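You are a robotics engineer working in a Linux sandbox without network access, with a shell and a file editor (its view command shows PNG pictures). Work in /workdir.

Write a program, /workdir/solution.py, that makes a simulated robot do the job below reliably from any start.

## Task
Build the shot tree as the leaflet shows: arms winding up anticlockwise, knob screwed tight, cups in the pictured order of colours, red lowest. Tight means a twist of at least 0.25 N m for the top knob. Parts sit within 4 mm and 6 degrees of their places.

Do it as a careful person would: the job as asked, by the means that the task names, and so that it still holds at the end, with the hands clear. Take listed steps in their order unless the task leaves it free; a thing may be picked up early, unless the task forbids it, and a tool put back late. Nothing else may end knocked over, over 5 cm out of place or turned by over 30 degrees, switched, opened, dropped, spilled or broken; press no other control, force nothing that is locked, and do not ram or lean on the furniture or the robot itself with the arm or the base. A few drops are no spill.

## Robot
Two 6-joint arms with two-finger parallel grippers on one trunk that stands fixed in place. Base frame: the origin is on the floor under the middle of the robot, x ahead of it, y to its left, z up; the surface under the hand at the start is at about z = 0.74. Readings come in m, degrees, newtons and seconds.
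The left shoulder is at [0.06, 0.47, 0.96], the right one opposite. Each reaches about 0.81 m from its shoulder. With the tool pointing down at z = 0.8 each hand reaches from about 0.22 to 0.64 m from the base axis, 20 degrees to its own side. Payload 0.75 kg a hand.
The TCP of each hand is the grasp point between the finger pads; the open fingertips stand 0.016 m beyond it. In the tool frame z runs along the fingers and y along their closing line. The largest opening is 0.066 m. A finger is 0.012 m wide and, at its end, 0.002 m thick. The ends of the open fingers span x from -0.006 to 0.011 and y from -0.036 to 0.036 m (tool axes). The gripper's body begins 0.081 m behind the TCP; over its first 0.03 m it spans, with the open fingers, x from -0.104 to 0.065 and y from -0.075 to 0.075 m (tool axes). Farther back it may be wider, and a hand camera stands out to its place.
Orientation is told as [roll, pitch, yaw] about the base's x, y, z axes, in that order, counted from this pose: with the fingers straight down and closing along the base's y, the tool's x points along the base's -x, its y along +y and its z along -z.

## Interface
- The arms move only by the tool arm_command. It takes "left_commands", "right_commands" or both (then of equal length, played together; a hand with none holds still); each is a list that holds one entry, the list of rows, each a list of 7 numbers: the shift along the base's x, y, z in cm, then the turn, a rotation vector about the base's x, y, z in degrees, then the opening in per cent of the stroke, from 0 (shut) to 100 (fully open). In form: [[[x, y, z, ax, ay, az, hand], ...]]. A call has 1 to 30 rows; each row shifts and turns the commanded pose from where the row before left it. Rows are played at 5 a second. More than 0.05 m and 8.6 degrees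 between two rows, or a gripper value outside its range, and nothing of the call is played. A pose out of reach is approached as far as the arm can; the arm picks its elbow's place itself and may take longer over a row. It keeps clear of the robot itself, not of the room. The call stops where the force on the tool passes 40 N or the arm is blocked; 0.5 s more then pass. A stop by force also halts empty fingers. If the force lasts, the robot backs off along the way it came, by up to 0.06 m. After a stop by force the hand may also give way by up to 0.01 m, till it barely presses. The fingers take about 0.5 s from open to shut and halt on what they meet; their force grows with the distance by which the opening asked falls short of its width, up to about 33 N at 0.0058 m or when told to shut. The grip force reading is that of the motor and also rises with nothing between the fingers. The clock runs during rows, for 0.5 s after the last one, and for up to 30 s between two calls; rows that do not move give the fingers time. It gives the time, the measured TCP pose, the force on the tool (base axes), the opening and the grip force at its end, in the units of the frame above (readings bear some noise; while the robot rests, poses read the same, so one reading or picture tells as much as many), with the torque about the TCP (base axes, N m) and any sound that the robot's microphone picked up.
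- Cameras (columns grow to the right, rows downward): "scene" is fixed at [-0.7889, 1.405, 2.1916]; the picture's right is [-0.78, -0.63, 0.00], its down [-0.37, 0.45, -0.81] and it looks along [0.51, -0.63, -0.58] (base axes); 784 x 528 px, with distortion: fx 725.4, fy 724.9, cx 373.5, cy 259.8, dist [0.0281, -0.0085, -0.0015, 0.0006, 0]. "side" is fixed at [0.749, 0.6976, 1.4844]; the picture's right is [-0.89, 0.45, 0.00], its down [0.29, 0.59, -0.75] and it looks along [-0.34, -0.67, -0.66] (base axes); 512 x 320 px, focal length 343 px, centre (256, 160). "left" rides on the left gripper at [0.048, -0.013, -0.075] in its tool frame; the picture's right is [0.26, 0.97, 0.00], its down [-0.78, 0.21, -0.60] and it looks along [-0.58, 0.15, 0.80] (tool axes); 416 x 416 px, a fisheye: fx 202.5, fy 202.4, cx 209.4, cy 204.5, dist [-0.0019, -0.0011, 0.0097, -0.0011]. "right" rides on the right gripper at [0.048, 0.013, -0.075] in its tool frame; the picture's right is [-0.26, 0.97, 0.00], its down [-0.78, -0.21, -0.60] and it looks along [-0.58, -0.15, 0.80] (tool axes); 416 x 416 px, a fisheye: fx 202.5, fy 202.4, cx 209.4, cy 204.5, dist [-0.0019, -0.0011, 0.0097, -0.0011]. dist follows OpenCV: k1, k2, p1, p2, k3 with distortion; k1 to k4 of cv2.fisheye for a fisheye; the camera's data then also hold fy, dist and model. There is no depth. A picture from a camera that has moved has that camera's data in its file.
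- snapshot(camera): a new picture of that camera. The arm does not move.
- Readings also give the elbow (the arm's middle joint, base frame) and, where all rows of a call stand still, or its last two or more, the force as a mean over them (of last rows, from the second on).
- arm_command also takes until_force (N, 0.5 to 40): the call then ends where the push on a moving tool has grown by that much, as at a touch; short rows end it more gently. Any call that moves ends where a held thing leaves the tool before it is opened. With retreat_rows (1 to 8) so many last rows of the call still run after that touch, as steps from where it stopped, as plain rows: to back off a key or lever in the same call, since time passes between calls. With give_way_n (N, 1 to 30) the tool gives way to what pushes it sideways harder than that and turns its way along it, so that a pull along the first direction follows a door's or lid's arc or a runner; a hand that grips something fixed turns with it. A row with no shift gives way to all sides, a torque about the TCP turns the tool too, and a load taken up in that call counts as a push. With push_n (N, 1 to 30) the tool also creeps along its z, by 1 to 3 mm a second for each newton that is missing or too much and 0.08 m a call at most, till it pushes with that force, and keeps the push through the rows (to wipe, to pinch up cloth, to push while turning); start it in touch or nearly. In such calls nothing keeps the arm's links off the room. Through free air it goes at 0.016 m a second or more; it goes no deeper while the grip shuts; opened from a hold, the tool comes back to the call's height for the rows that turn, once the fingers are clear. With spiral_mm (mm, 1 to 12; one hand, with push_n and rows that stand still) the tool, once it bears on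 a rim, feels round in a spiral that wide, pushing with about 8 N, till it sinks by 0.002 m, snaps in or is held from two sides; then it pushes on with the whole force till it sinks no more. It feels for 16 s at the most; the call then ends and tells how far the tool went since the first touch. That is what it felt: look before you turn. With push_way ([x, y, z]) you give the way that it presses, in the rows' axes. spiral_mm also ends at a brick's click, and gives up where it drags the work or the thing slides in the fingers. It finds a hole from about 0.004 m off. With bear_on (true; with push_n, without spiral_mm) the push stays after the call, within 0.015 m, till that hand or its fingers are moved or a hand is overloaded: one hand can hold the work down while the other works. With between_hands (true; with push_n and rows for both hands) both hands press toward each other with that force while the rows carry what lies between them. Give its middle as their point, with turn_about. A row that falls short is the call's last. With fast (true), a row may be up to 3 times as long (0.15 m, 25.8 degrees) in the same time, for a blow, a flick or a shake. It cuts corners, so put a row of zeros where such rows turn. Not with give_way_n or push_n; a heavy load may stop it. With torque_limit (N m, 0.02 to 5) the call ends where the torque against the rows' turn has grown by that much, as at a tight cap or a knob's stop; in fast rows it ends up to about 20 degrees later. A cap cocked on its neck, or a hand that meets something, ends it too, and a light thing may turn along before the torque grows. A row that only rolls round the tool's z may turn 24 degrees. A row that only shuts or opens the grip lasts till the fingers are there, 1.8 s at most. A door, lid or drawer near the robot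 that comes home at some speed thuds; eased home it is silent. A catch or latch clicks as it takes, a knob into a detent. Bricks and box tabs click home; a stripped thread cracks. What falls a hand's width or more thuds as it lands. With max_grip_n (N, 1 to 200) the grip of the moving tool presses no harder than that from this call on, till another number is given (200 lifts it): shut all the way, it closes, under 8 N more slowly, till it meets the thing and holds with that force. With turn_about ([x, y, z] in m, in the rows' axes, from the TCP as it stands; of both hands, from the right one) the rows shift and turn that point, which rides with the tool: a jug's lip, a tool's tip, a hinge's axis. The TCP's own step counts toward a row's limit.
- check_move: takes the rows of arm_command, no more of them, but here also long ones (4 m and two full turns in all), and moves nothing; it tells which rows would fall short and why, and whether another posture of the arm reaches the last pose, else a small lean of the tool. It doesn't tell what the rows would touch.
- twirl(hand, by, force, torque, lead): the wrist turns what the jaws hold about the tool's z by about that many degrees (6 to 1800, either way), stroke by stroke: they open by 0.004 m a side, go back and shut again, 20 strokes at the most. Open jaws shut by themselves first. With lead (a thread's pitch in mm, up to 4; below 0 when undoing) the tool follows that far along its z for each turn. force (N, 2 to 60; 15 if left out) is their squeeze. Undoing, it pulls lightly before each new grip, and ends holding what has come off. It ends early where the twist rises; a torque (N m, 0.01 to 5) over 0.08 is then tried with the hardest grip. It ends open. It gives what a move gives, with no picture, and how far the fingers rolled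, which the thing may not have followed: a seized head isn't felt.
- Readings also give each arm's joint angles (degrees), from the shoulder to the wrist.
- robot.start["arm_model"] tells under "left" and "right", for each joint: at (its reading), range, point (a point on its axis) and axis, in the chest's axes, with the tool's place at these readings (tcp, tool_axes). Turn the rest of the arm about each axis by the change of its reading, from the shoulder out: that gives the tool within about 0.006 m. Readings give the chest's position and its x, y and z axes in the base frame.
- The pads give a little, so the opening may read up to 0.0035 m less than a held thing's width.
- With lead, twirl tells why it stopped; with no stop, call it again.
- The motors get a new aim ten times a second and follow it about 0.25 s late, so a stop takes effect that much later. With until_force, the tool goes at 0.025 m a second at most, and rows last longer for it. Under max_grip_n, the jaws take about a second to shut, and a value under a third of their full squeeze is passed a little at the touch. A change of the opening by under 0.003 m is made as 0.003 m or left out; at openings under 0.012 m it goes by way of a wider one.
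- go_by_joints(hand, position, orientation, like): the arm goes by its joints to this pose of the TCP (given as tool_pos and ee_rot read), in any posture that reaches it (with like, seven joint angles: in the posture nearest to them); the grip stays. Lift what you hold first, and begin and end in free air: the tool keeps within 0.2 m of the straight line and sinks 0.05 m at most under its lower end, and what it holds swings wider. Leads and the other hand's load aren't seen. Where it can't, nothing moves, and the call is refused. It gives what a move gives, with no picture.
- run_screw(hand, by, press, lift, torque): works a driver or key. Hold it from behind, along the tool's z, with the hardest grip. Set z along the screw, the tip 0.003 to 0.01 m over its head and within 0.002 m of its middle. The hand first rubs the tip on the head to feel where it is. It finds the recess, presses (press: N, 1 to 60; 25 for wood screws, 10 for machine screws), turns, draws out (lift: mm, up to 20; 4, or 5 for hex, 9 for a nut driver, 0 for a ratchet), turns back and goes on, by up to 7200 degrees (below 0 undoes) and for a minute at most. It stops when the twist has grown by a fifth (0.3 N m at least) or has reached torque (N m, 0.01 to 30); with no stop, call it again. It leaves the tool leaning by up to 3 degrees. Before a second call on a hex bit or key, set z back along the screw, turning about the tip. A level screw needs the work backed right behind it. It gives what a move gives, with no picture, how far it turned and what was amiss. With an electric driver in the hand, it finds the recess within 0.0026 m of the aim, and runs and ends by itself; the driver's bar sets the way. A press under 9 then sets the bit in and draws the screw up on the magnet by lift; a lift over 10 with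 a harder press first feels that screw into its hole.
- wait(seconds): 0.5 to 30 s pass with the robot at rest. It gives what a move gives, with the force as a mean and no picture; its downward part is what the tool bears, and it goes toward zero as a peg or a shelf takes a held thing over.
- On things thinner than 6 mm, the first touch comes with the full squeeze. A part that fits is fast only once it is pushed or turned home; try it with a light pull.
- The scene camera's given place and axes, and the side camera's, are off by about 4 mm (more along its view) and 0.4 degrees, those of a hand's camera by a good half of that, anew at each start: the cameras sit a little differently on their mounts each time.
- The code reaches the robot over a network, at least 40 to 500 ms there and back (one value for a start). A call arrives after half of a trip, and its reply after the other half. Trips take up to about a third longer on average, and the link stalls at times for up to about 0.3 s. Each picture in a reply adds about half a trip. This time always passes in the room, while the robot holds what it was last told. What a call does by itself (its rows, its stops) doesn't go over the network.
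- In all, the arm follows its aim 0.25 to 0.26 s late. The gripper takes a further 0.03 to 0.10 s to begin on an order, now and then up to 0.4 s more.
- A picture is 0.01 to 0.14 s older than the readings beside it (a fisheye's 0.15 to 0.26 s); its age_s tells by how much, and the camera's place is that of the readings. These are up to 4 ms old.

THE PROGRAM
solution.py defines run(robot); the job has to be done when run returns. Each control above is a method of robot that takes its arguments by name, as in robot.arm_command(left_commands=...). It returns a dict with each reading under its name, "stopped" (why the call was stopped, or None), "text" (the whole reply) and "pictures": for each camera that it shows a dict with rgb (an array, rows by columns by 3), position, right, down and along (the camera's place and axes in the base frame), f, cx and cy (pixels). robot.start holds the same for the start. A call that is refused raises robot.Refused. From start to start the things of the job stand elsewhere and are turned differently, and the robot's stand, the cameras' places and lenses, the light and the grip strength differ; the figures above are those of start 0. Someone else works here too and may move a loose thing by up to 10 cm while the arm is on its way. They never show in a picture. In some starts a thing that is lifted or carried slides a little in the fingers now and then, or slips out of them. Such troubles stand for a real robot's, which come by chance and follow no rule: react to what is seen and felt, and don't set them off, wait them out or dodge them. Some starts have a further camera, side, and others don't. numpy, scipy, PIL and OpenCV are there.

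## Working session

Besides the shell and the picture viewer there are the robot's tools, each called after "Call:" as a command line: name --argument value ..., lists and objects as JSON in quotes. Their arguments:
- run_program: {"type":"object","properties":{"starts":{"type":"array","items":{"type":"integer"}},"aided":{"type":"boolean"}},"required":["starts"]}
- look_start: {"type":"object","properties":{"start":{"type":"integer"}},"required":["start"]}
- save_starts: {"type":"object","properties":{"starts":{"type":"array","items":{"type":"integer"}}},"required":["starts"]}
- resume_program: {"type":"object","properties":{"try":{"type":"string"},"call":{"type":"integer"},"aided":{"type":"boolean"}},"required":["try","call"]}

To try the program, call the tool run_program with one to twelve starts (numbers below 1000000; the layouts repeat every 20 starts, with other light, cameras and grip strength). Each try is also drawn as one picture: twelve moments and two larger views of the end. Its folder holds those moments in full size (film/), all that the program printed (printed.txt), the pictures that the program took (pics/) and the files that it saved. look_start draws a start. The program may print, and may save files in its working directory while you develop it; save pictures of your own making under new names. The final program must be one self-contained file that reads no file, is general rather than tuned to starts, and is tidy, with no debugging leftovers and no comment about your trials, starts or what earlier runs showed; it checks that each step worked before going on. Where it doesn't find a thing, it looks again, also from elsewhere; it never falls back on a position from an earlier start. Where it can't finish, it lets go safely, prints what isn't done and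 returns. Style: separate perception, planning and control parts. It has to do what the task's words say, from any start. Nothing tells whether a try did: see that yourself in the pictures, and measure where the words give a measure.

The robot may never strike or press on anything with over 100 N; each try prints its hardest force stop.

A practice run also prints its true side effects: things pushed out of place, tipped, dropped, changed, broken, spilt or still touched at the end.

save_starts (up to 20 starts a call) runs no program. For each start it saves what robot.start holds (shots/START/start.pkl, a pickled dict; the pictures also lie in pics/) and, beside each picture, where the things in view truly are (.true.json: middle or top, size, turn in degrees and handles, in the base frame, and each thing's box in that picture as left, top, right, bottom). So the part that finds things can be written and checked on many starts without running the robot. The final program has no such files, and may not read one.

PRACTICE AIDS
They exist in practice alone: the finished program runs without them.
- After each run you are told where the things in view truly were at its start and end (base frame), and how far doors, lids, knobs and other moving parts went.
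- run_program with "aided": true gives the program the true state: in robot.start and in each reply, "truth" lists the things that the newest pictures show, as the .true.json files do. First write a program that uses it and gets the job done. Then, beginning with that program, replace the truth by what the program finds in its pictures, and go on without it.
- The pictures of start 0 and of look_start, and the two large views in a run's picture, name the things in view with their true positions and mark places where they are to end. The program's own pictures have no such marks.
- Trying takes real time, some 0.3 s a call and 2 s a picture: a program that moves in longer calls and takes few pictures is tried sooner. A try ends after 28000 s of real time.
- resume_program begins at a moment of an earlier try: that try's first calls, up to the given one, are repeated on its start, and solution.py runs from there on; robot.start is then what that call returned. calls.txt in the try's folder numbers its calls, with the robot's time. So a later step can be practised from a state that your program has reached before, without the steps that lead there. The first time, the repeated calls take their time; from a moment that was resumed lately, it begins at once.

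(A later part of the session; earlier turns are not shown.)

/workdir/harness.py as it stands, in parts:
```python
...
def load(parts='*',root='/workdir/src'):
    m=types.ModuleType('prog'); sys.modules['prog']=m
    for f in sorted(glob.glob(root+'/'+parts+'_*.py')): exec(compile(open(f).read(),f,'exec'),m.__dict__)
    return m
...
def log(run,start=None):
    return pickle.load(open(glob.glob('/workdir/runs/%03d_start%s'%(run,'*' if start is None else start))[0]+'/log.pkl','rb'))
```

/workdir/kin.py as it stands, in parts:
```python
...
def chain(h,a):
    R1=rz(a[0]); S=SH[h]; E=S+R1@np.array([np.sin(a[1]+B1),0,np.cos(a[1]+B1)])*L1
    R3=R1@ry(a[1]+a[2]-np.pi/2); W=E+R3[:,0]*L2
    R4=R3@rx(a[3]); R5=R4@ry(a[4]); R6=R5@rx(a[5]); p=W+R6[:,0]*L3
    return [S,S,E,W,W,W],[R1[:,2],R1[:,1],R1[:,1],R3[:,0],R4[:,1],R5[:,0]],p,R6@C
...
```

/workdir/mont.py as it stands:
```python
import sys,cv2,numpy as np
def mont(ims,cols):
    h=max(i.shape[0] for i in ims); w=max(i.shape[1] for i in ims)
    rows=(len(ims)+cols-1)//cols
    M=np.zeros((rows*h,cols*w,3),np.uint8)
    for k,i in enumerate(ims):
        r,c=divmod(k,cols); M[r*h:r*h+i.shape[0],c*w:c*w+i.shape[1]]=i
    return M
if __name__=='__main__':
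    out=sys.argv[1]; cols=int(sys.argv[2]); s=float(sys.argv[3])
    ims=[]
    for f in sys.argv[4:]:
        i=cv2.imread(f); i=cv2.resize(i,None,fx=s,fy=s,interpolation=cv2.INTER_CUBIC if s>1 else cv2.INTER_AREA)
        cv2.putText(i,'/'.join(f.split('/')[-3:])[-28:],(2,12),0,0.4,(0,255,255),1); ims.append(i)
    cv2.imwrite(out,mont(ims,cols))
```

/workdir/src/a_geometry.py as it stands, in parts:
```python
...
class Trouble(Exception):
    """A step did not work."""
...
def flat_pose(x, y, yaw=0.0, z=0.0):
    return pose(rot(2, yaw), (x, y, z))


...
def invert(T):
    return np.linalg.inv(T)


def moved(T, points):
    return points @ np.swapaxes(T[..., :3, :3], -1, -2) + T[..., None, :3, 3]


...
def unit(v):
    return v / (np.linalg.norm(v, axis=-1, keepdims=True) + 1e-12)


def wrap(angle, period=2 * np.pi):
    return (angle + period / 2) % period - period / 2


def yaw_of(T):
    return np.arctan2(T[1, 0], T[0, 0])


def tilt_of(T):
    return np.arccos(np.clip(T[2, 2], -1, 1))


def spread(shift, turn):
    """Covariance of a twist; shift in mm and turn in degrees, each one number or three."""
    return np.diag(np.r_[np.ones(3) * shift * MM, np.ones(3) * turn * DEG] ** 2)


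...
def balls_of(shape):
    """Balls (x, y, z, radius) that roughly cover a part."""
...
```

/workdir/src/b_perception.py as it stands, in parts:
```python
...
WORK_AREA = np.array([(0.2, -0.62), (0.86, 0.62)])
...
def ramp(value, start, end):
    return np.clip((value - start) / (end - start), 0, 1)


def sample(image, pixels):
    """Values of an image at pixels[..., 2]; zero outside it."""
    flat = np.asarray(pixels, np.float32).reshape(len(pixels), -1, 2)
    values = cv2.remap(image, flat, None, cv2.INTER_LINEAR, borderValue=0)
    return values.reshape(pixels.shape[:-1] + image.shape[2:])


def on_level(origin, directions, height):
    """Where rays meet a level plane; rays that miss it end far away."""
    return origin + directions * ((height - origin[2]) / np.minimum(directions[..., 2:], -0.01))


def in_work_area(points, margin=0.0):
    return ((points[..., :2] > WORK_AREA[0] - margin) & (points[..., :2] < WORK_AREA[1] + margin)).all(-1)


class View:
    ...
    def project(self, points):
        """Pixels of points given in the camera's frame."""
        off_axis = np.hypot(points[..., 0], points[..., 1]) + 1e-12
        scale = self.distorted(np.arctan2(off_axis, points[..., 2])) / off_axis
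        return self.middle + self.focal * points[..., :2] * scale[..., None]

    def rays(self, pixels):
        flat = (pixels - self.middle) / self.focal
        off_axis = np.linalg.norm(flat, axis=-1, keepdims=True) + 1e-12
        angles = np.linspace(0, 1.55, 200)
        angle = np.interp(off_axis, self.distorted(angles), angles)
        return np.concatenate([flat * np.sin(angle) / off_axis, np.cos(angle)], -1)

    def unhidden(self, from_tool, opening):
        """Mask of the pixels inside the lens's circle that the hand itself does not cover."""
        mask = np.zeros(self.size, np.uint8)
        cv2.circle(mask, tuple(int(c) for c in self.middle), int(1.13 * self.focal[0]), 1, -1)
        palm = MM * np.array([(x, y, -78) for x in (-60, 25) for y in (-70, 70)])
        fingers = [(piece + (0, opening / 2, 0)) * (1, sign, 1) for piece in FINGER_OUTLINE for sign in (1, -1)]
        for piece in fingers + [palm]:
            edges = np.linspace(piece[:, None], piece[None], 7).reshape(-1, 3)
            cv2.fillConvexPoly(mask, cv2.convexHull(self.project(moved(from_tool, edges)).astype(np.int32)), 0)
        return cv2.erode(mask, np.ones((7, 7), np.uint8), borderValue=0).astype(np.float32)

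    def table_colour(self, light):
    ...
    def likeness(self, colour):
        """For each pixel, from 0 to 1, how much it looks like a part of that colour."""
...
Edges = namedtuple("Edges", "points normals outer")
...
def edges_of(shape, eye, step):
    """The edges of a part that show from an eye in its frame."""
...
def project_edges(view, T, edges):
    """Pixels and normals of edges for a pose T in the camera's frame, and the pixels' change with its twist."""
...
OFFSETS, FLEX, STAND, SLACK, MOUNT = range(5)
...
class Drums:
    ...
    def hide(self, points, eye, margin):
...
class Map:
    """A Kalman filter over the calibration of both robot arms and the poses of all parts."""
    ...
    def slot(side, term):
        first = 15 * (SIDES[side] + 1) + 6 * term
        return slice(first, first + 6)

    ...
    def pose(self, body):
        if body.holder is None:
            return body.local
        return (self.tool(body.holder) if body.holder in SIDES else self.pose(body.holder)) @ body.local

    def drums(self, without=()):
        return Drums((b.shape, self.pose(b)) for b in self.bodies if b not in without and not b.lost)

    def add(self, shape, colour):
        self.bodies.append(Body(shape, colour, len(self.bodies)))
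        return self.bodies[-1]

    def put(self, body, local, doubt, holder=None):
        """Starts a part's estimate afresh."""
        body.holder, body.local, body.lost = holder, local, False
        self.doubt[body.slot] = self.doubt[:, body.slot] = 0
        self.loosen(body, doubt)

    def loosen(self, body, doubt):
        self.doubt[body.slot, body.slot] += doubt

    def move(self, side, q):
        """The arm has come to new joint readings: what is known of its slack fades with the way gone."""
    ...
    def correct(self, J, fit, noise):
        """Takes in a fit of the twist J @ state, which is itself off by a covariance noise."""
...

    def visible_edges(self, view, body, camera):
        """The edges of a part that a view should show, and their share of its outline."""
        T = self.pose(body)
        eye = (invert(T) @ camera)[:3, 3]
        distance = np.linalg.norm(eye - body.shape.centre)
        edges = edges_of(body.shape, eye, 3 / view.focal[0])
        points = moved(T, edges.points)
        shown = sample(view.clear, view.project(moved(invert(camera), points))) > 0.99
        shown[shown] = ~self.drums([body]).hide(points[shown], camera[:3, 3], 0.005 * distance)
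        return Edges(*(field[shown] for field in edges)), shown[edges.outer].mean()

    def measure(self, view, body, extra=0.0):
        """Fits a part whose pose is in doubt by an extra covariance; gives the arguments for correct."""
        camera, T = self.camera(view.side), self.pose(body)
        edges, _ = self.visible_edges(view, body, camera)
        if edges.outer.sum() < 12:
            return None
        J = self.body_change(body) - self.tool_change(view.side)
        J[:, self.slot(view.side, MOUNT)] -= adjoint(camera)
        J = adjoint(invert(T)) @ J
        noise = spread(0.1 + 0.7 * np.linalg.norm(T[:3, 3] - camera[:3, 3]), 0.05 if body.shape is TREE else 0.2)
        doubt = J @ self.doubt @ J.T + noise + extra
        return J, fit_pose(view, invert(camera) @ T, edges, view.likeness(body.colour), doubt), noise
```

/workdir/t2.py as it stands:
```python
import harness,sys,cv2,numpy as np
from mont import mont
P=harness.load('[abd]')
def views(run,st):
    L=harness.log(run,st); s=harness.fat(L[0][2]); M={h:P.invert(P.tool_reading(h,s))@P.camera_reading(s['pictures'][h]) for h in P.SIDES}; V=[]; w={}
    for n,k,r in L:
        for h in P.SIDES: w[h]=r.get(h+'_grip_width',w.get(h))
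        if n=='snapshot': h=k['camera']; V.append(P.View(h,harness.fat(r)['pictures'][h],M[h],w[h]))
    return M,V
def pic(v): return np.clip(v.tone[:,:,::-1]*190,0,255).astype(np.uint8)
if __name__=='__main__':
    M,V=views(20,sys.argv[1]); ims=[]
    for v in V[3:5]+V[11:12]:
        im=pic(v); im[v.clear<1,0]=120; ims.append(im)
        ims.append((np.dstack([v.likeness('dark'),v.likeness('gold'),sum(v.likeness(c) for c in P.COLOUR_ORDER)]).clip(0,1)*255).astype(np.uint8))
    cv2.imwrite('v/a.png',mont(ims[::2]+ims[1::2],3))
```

View /workdir/v/a.png

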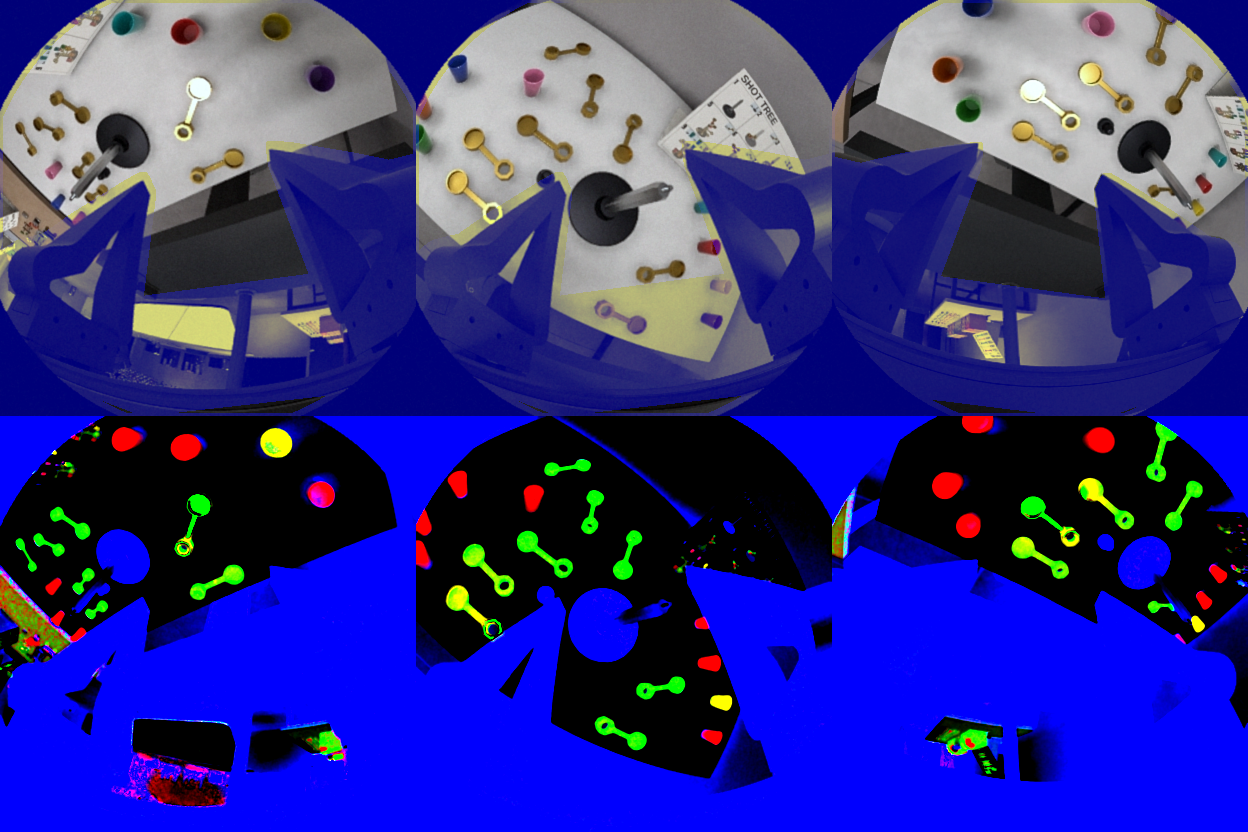

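```bash
cd /workdir; python - <<'EOF'
s=open('src/b_perception.py').read()
s=s.replace('''        palm = MM * np.array([(x, y, -78) for x in (-60, 25) for y in (-70, 70)])
        fingers = [(piece + (0, opening / 2, 0)) * (1, sign, 1) for piece in FINGER_OUTLINE for sign in (1, -1)]
        for piece in fingers + [palm]:
            edges = np.linspace(piece[:, None], piece[None], 7).reshape(-1, 3)
            cv2.fillConvexPoly(mask, cv2.convexHull(self.project(moved(from_tool, edges)).astype(np.int32)), 0)
        return cv2.erode(mask, np.ones((7, 7), np.uint8), borderValue=0).astype(np.float32)
''','''        mask[int(self.middle[1] + 0.88 * self.focal[1]):] = 0
        for piece, sign in itertools.product(FINGER_OUTLINE, (1, -1)):
            piece = (piece + (0, opening / 2, 0)) * (1, sign, 1)
            self.paint(mask, moved(from_tool, np.linspace(piece[:, None], piece[None], 7).reshape(-1, 3)), 0)
        return cv2.erode(mask, np.ones((7, 7), np.uint8), borderValue=0).astype(np.float32)

    def paint(self, mask, points, value):
        cv2.fillConvexPoly(mask, cv2.convexHull(self.project(points).round().astype(np.int32)), value)
''')
s=s.replace('''        return Edges(*(field[shown] for field in edges)), shown[edges.outer].mean()

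    def measure(self, view, body, extra=0.0):
        """Fits a part whose pose is in doubt by an extra covariance; gives the arguments for correct."""
        camera, T = self.camera(view.side), self.pose(body)
        edges, _ = self.visible_edges(view, body, camera)
        if edges.outer.sum() < 12:
            return None
''','''        return Edges(*(field[shown] for field in edges)), shown[edges.outer].mean()

    def measure(self, view, body, edges, extra=0.0):
        """Fits a part whose pose is in doubt by an extra covariance; gives the arguments for correct."""
        camera, T = self.camera(view.side), self.pose(body)
''')
s=s.replace("def visible_edges(self, view, body, camera):","def visible_edges(self, view, body):").replace('''        T = self.pose(body)
        eye = (invert(T) @ camera)[:3, 3]''','''        camera, T = self.camera(view.side), self.pose(body)
        eye = (invert(T) @ camera)[:3, 3]''')
s+='''
    def observe(self, view):
        """Corrects the map by a view. Gives the parts that are plainly not where the map has them."""
        self.move(view.side, view.q)
        eye = self.camera(view.side)[:3, 3]
        missing = []
        for body in sorted(self.bodies, key=lambda b: self.observing_order(b, eye)):
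            body.seen = False
            if body.lost or body.holder in SIDES and body.holder != view.side:
                continue
            if np.linalg.norm(self.pose(body)[:3, 3] - eye) > 0.65:
                continue
            edges, share = self.visible_edges(view, body)
            if edges.outer.sum() < 12 or share < 0.15:
                continue
            J, fit, noise = self.measure(view, body, edges)
            if (fit.quality < 0.6 or fit.surprise > 30) and share > 0.4:
                extra = self.shove(body)
                retry = self.measure(view, body, edges, extra)[1]
                if retry.quality > 0.6 and (retry.quality > fit.quality + 0.15 or fit.surprise > 30):
                    self.loosen(body, extra)
                    fit = retry
            trace("fit", view, body, edges, share, fit)
            if fit.quality > 0.45 and fit.surprise < 40:
                self.correct(J, fit, noise)
                body.seen = True
            elif share > 0.5 and self.filled(view, body) < 0.5:
                missing.append(body)
        return missing

    def observing_order(self, body, eye):
        """Parts whose places are sure come first, as they pin down the camera for the others."""
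        unsure = np.sqrt(np.trace(self.doubt[body.slot, body.slot][:3, :3]))
        return 50 * unsure + abs(np.linalg.norm(self.pose(body)[:3, 3] - eye) - 0.25)

    def shove(self, body):
        """Covariance of how a part may have been pushed or may have slid unnoticed."""
        if body.holder in SIDES:
            return spread(4, 6)
        if body.holder is not None:
            return spread(2, (2, 2, 3))
        return spread((6, 6, 0.1), (0.1, 0.1, 5)) if tilt_of(body.local) < 0.1 else spread(5, 5)

    def filled(self, view, body):
        """How far the picture has a part's colour where the map has the part."""
        camera, points = self.camera(view.side), moved(self.pose(body), balls_of(body.shape)[:, :3])
        pixels = view.project(moved(invert(camera), points))
        shown = (sample(view.clear, pixels) > 0.99) & ~self.drums([body]).hide(points, camera[:3, 3], 0.002)
        return sample(view.likeness(body.colour), pixels)[shown].mean() if shown.any() else 1.0


# ======================================================================================================
# Perception: finding the parts
# ======================================================================================================

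GRID_STEP = 0.003
GRID = np.stack(np.meshgrid(*(np.arange(*span, GRID_STEP) for span in WORK_AREA.T), indexing="ij"), 2)
PLAIN_COLOURS = ["red", "green", "teal", "blue", "purple", "pink"]
ON_TABLE = spread((4, 4, 0.1), (0.1, 0.1, 4))


def cup_blob(view, colour):
    """Pixel and rough place of the patch that looks most like the cup of that colour, or None."""
    _, labels, stats, middles = cv2.connectedComponentsWithStats((view.likeness(colour) > 0.5).astype(np.uint8))
    eye = view.read[:3, 3]
    places = on_level(eye, view.rays(middles) @ view.read[:3, :3].T, CUP.centre[2])
    areas = stats[:, 4] * (np.linalg.norm(places - eye, axis=1) / view.focal[0]) ** 2
    shown = np.bincount(labels.ravel(), view.clear.ravel()) / stats[:, 4]
    good = (areas > 0.001) & (areas < 0.006) & (shown > 0.9) & in_work_area(places, 0.08)
    good &= stats[:, 4] > 0.5 * stats[:, 2] * stats[:, 3]
    k = np.argmax(good * stats[:, 4])
    return (middles[k], places[k]) if good.any() else None


def calibrate_roughly(world, views):
    """Finds the joint offsets that make all views agree on where the plainly coloured cups stand."""
    blobs = [(n, c, *blob) for n, view in enumerate(views) for c, colour in enumerate(PLAIN_COLOURS)
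             if (blob := cup_blob(view, colour))]
    guess = np.array([np.median([place[:2] for _, k, _, place in blobs if k == c] or [(0.5, 0)], 0)
                      for c in range(len(PLAIN_COLOURS))])

    def misses(x, tolerance):
        for side, offsets in zip(SIDES, x[:12].reshape(2, 6)):
            world.calibration[side][OFFSETS] = 3 * DEG * offsets
        to_camera = [invert(world.camera(view.side, view.q)) for view in views]
        cups = np.c_[guess + 0.1 * x[12:].reshape(-1, 2), np.full(len(guess), CUP.centre[2])]
        off = np.array([views[n].project(moved(to_camera[n], cups[[c]]))[0] - pixel for n, c, pixel, _ in blobs])
        return np.r_[x, (off / 3 / np.sqrt(1 + (off ** 2).sum(1, keepdims=True) / tolerance ** 2)).ravel()]

    if len(blobs) < 12:
        raise Trouble("too few cups in sight")
    x = np.zeros(12 + guess.size)
    for tolerance in (60, 20, 8):
        result = least_squares(misses, x, args=(tolerance,), xtol=1e-3, ftol=1e-3)
        x = result.x
    trace("rough", len(blobs), np.percentile(np.abs(3 * misses(x, 1000)[len(x):]), (50, 90, 100)))
    misses(x, 8)
    slots = np.r_[tuple(world.slot(side, OFFSETS) for side in SIDES)]
    world.doubt[np.ix_(slots, slots)] = 2 * (3 * DEG) ** 2 * np.linalg.inv(result.jac.T @ result.jac)[:12, :12]


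def overhead(world, views, colour, height):
    """A map of how much a level shows a colour in the views, leaving out what known parts cover."""
    points = np.dstack([GRID, np.full(GRID.shape[:2], height)])
    total, weight = np.zeros((2,) + GRID.shape[:2], np.float32)
    for view in views:
        camera = world.camera(view.side, view.q)
        free = view.clear.copy()
        for body in world.bodies:
            if not body.lost:
                for piece in itertools.chain(*body.shape.layers):
                    view.paint(free, moved(invert(camera) @ world.pose(body), piece), 0)
        pixels = view.project(moved(invert(camera), points))
        steep = ramp(unit(camera[:3, 3] - points)[..., 2], 0.3, 0.8)
        seen = steep * sample(cv2.erode(free, np.ones((3, 3), np.uint8)), pixels)
        total += seen * sample(view.likeness(colour), pixels)
        weight += seen
    return total / (weight + 0.03 * len(views))


def stencil(shape, T):
    """A filter that answers to the part's outline from above in a pose T."""
    half = int((np.abs(moved(T, np.vstack(shape.layers[0]))[:, :2]).max() + 0.016) / GRID_STEP)
    inside = np.zeros((2 * half + 1,) * 2, np.uint8)
    for piece, value in [(piece, 1) for piece in shape.layers[0]] + [(mouth, 0) for mouth in shape.hole]:
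        cells = 16 * (moved(T, piece)[:, 1::-1] / GRID_STEP + half)
        cv2.fillConvexPoly(inside, cv2.convexHull(cells.astype(np.int32)), value, shift=4)
    gap = cv2.distanceTransform(1 - inside, cv2.DIST_L2, 3)
    around = (gap > 1.5) & (gap < 5)
    return (inside / inside.sum() - around / around.sum()).astype(np.float32)


def likely_poses(world, views, body, rest, count=1, near=None):
    """The best few (score, pose) for a part that lies on the table as it does in the pose rest."""
    shape = body.shape
    centre = moved(rest, shape.centre[None])[0]
    evidence = overhead(world, views, body.colour, centre[2])
    is_round = shape is not ARM and abs(rest[2, 2]) > 0.99
    turned = [flat_pose(0, 0, yaw) @ flat_pose(*-centre[:2]) @ rest for yaw in np.arange(1 if is_round else 60) * 6 * DEG]
    scores = np.array([cv2.filter2D(evidence, -1, stencil(shape, T), borderType=cv2.BORDER_REPLICATE) for T in turned])
    best, which = scores.max(0), scores.argmax(0)
    if near is not None:
        best -= 0.3 * ramp(np.linalg.norm(GRID - near[:2], axis=2), 0.12, 0.4)
    found = []
    for _ in range(count):
        cell = np.unravel_index(best.argmax(), best.shape)
        found.append((best[cell], flat_pose(*GRID[cell]) @ turned[which[cell]]))
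        best[np.linalg.norm(GRID - GRID[cell], axis=2) < 0.045] = -1
    return found


def post_yaw(world, views, tree):
    """The turn of the tree, up to a facet, at which the post's creases lie on the sharpest edges."""
    yaws = np.arange(-22.5, 22.5, 1.0) * DEG
    scores = np.zeros(len(yaws))
    for view in views:
        world.observe(view)
        for k, yaw in enumerate(yaws):
            T = invert(world.camera(view.side)) @ flat_pose(*tree.local[:2, 3], yaw)
            edges = edges_of(TREE, invert(T)[:3, 3], 1 / view.focal[0])
            if not edges.outer.all():
                pixels, normals, _ = project_edges(view, T, edges)
                products = np.c_[normals[:, 0] ** 2, normals.prod(1), normals[:, 1] ** 2]
                slope = np.sqrt(np.maximum((sample(view.slopes, pixels) * products).sum(1), 0))
                weight = sample(view.clear, pixels) * (edges.points[:, 2] > 0.14)
                scores[k] += (weight * np.minimum(slope, 0.05)).sum() / (weight.sum() + 100)
    trace("yaw", scores)
    return yaws[scores.argmax()]


def find_parts(world, views):
    """Puts the tree, the cups, the arms and the knob on the map. Gives those that it did not find."""
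    for shape, colour, count in ([(TREE, "dark", 1)] + [(CUP, colour, 1) for colour in PLAIN_COLOURS]
                                 + [(ARM, "gold", 8), (CUP, "orange", 1), (CUP, "yellow", 1), (KNOB, "dark", 1)]):
        bodies = [world.add(shape, colour) for _ in range(count)]
        for body in bodies:
            body.lost = True
        for body, (score, T) in zip(bodies, likely_poses(world, views, bodies[0], np.eye(4), count)):
            trace("found", body.name, score, T)
            if score > 0.25:
                world.put(body, T, ON_TABLE)
'''
open('src/b_perception.py','w').write(s)
s=open('harness.py').read()
s=s.replace("sys.modules['prog']=m","sys.modules['prog']=m; m.trace=lambda *a:None")
open('harness.py','w').write(s)
EOF
cat > t3.py <<'EOF'
from t2 import *
import time
D=P.DEG
def truth(run,st):
    T={}
    for n,k,r in harness.log(run,st):
        for t in r.get('truth') or []: T[tuple(t['centre'])]=t
    return [(t['name'],P.flat_pose(*t['centre'][:2],t['yaw']*D)@P.flat_pose(-0.0515*('arm' in t['name']),0)) for t in T.values()]
def errs(W,TR):
    E=[]
    for b in W.bodies:
        if b.shape in (P.ARM,) or b.shape is P.CUP:
            c=[T for n,T in TR if (b.colour if b.shape is P.CUP else 'arm') in n]; Tb=W.pose(b); T=min(c,key=lambda T:np.linalg.norm(T[:2,3]-Tb[:2,3]))
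            E.append([*(Tb[:3,3]-T[:3,3])*1000,P.wrap(P.yaw_of(Tb)-P.yaw_of(T))/D*(b.shape is P.ARM)])
    E=np.array(E); return 'mean %s sd %s max %s'%(E.mean(0),E.std(0),np.abs(E-E.mean(0)).max(0))
Q=[]
def trace(kind,*a):
    if kind=='fit': Q.append((a[1].name,a[3],a[4].quality,a[4].surprise))
    elif kind=='found': print(a[0],round(a[1],2),end='; ')
    elif kind=='yaw': print('yaw',(a[0]-a[0].min())[::2]*1000)
    else: print(kind,*a)
P.trace=trace
if __name__=='__main__':
  for st in sys.argv[2:]:
    run=int(sys.argv[1]); t=time.time(); M,V=views(run,st); TR=truth(run,st); W=P.Map(M); P.calibrate_roughly(W,V); print([W.calibration[h][0]/D for h in P.SIDES],time.time()-t)
    D0=W.doubt.copy(); P.find_parts(W,V); print('\n',errs(W,TR),time.time()-t)
    for it in range(2):
        Q.clear(); miss=[b.name for v in V for b in W.observe(v)]; q=np.array([x[1:] for x in Q]); print(errs(W,TR),'q',np.percentile(q[:,1],[2,10,50]),'sur',np.percentile(q[:,2],[50,90,99]),len(q),miss,time.time()-t)
        if it==0:
            tr=W.bodies[0]; y=P.post_yaw(W,V,tr); tr.local=P.flat_pose(*tr.local[:2,3],y); print('yaw',y/D); W.doubt=D0.copy()
            for b in W.bodies: W.put(b,b.local,P.ON_TABLE)
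    for h in P.SIDES: c=W.calibration[h]; print(h,c[0]/D,c[1]/D,c[2][:3]*1000,c[4][:3]*1000,c[4][3:]/D)
    print('tree',W.bodies[0].local[:3,3],P.yaw_of(W.bodies[0].local)/D,np.sqrt(W.doubt[65,65])/D)
EOF
sed -i 's/b.shape in (P.ARM,)/b.shape is P.ARM/' t3.py; OMP_NUM_THREADS=1 python t3.py 20 0 2
```

```text
rough 55 [0.68 1.74 5.96]
[array([ 0.59,  1.38, -1.31, -1.74, -0.76, -2.09]), array([ 1.62,  0.42, -0.05, -4.33, -1.56,  1.06])] 1.5648126602172852
tree 0.85; red cup 0.54; green cup 0.65; teal cup 0.64; blue cup 0.58; purple cup 0.56; pink cup 0.61; arm 0.7; arm 0.7; arm 0.68; arm 0.68; arm 0.67; arm 0.66; arm 0.66; arm 0.65; orange cup 0.61; yellow cup 0.55; knob 0.62; 
 mean [ 6.03 -0.73  0.    0.75] sd [3.57 5.54 0.   1.44] max [ 6.97 13.27  0.    3.25] 3.3584136962890625
mean [ 5.85 -0.4  -0.01  0.13] sd [1.1  1.4  0.02 0.25] max [2.17 2.95 0.07 0.52] q [0.72 0.85 0.98] sur [0.79 2.55 7.6 ] 169 [] 4.232009410858154
yaw [0. 0. 0. 0. 0. 0. 0. 0. 0. 0. 0. 0. 0. 0. 0. 0. 0. 0. 0. 0. 0. 0. 0.]
yaw -22.5
mean [ 6.04 -0.4  -0.03  0.11] sd [0.99 1.26 0.06 0.25] max [2.02 2.6  0.17 0.58] q [0.73 0.85 0.98] sur [0.67 1.79 5.14] 169 [] 6.744462490081787
right [ 0.78  0.01 -0.02 -1.62 -0.94 -1.73] [ 0.    0.05 -0.88  3.35 -2.96  0.  ] [ 1.51 -3.3   1.44] [ 2.84 -1.7   5.64] [-0.2   0.08  0.14]
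left [ 1.46  0.41 -0.13 -4.35 -1.59  1.15] [ 0.   -0.04 -0.25 -6.86 -2.71  0.  ] [-0.34  2.88  0.83] [-0.4  -0.86  0.15] [0.07 0.16 0.1 ]
tree [ 0.47 -0.01  0.  ] -28.39742939034995 0.6420159791745832
rough 56 [0.84 1.97 5.29]
[array([-0.22,  1.44, -1.1 ,  1.14, -3.41, -0.7 ]), array([ 0.72,  1.02, -1.06,  0.5 ,  0.04, -1.38])] 1.629206895828247
tree 0.85; red cup 0.59; green cup 0.56; teal cup 0.57; blue cup 0.55; purple cup 0.63; pink cup 0.63; arm 0.72; arm 0.71; arm 0.71; arm 0.69; arm 0.68; arm 0.62; arm 0.62; arm 0.58; orange cup 0.54; yellow cup 0.55; knob 0.69; 
 mean [10.79  4.46  0.    0.19] sd [5.21 5.1  0.   1.07] max [ 9.21 14.54  0.    2.19] 3.307370185852051
mean [10.31  3.7  -0.01  0.35] sd [3.94 2.1  0.01 0.43] max [6.86 4.22 0.02 1.  ] q [0.71 0.86 0.98] sur [0.72 2.15 4.89] 167 ['teal cup'] 4.280611038208008
yaw [0. 0. 0. 0. 0. 0. 0. 0. 0. 0. 0. 0. 0. 0. 0. 0. 0. 0. 0. 0. 0. 0. 0.]
yaw -22.5
mean [10.27  3.74 -0.02  0.35] sd [3.94 2.1  0.04 0.43] max [6.79 4.29 0.06 0.98] q [0.69 0.86 0.99] sur [0.57 1.77 4.35] 168 ['teal cup'] 6.816628694534302
right [ 0.29  0.11  0.03  1.11 -3.54 -0.43] [ 0.    0.21 -0.52  0.98 -3.95  0.  ] [ 3.9  -4.08  1.12] [ 1.15 -1.2   0.42] [-0.22  0.17  0.11]
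left [ 0.55  0.29 -0.33  0.55  0.27 -1.42] [ 0.   -0.2   0.07  3.69  1.79  0.  ] [ 4.5  -0.83  2.33] [ 2.62  1.73 -2.09] [-0.16 -0.15 -0.03]
tree [ 0.48 -0.01  0.  ] -25.078430409059624 0.6681590890346252
```

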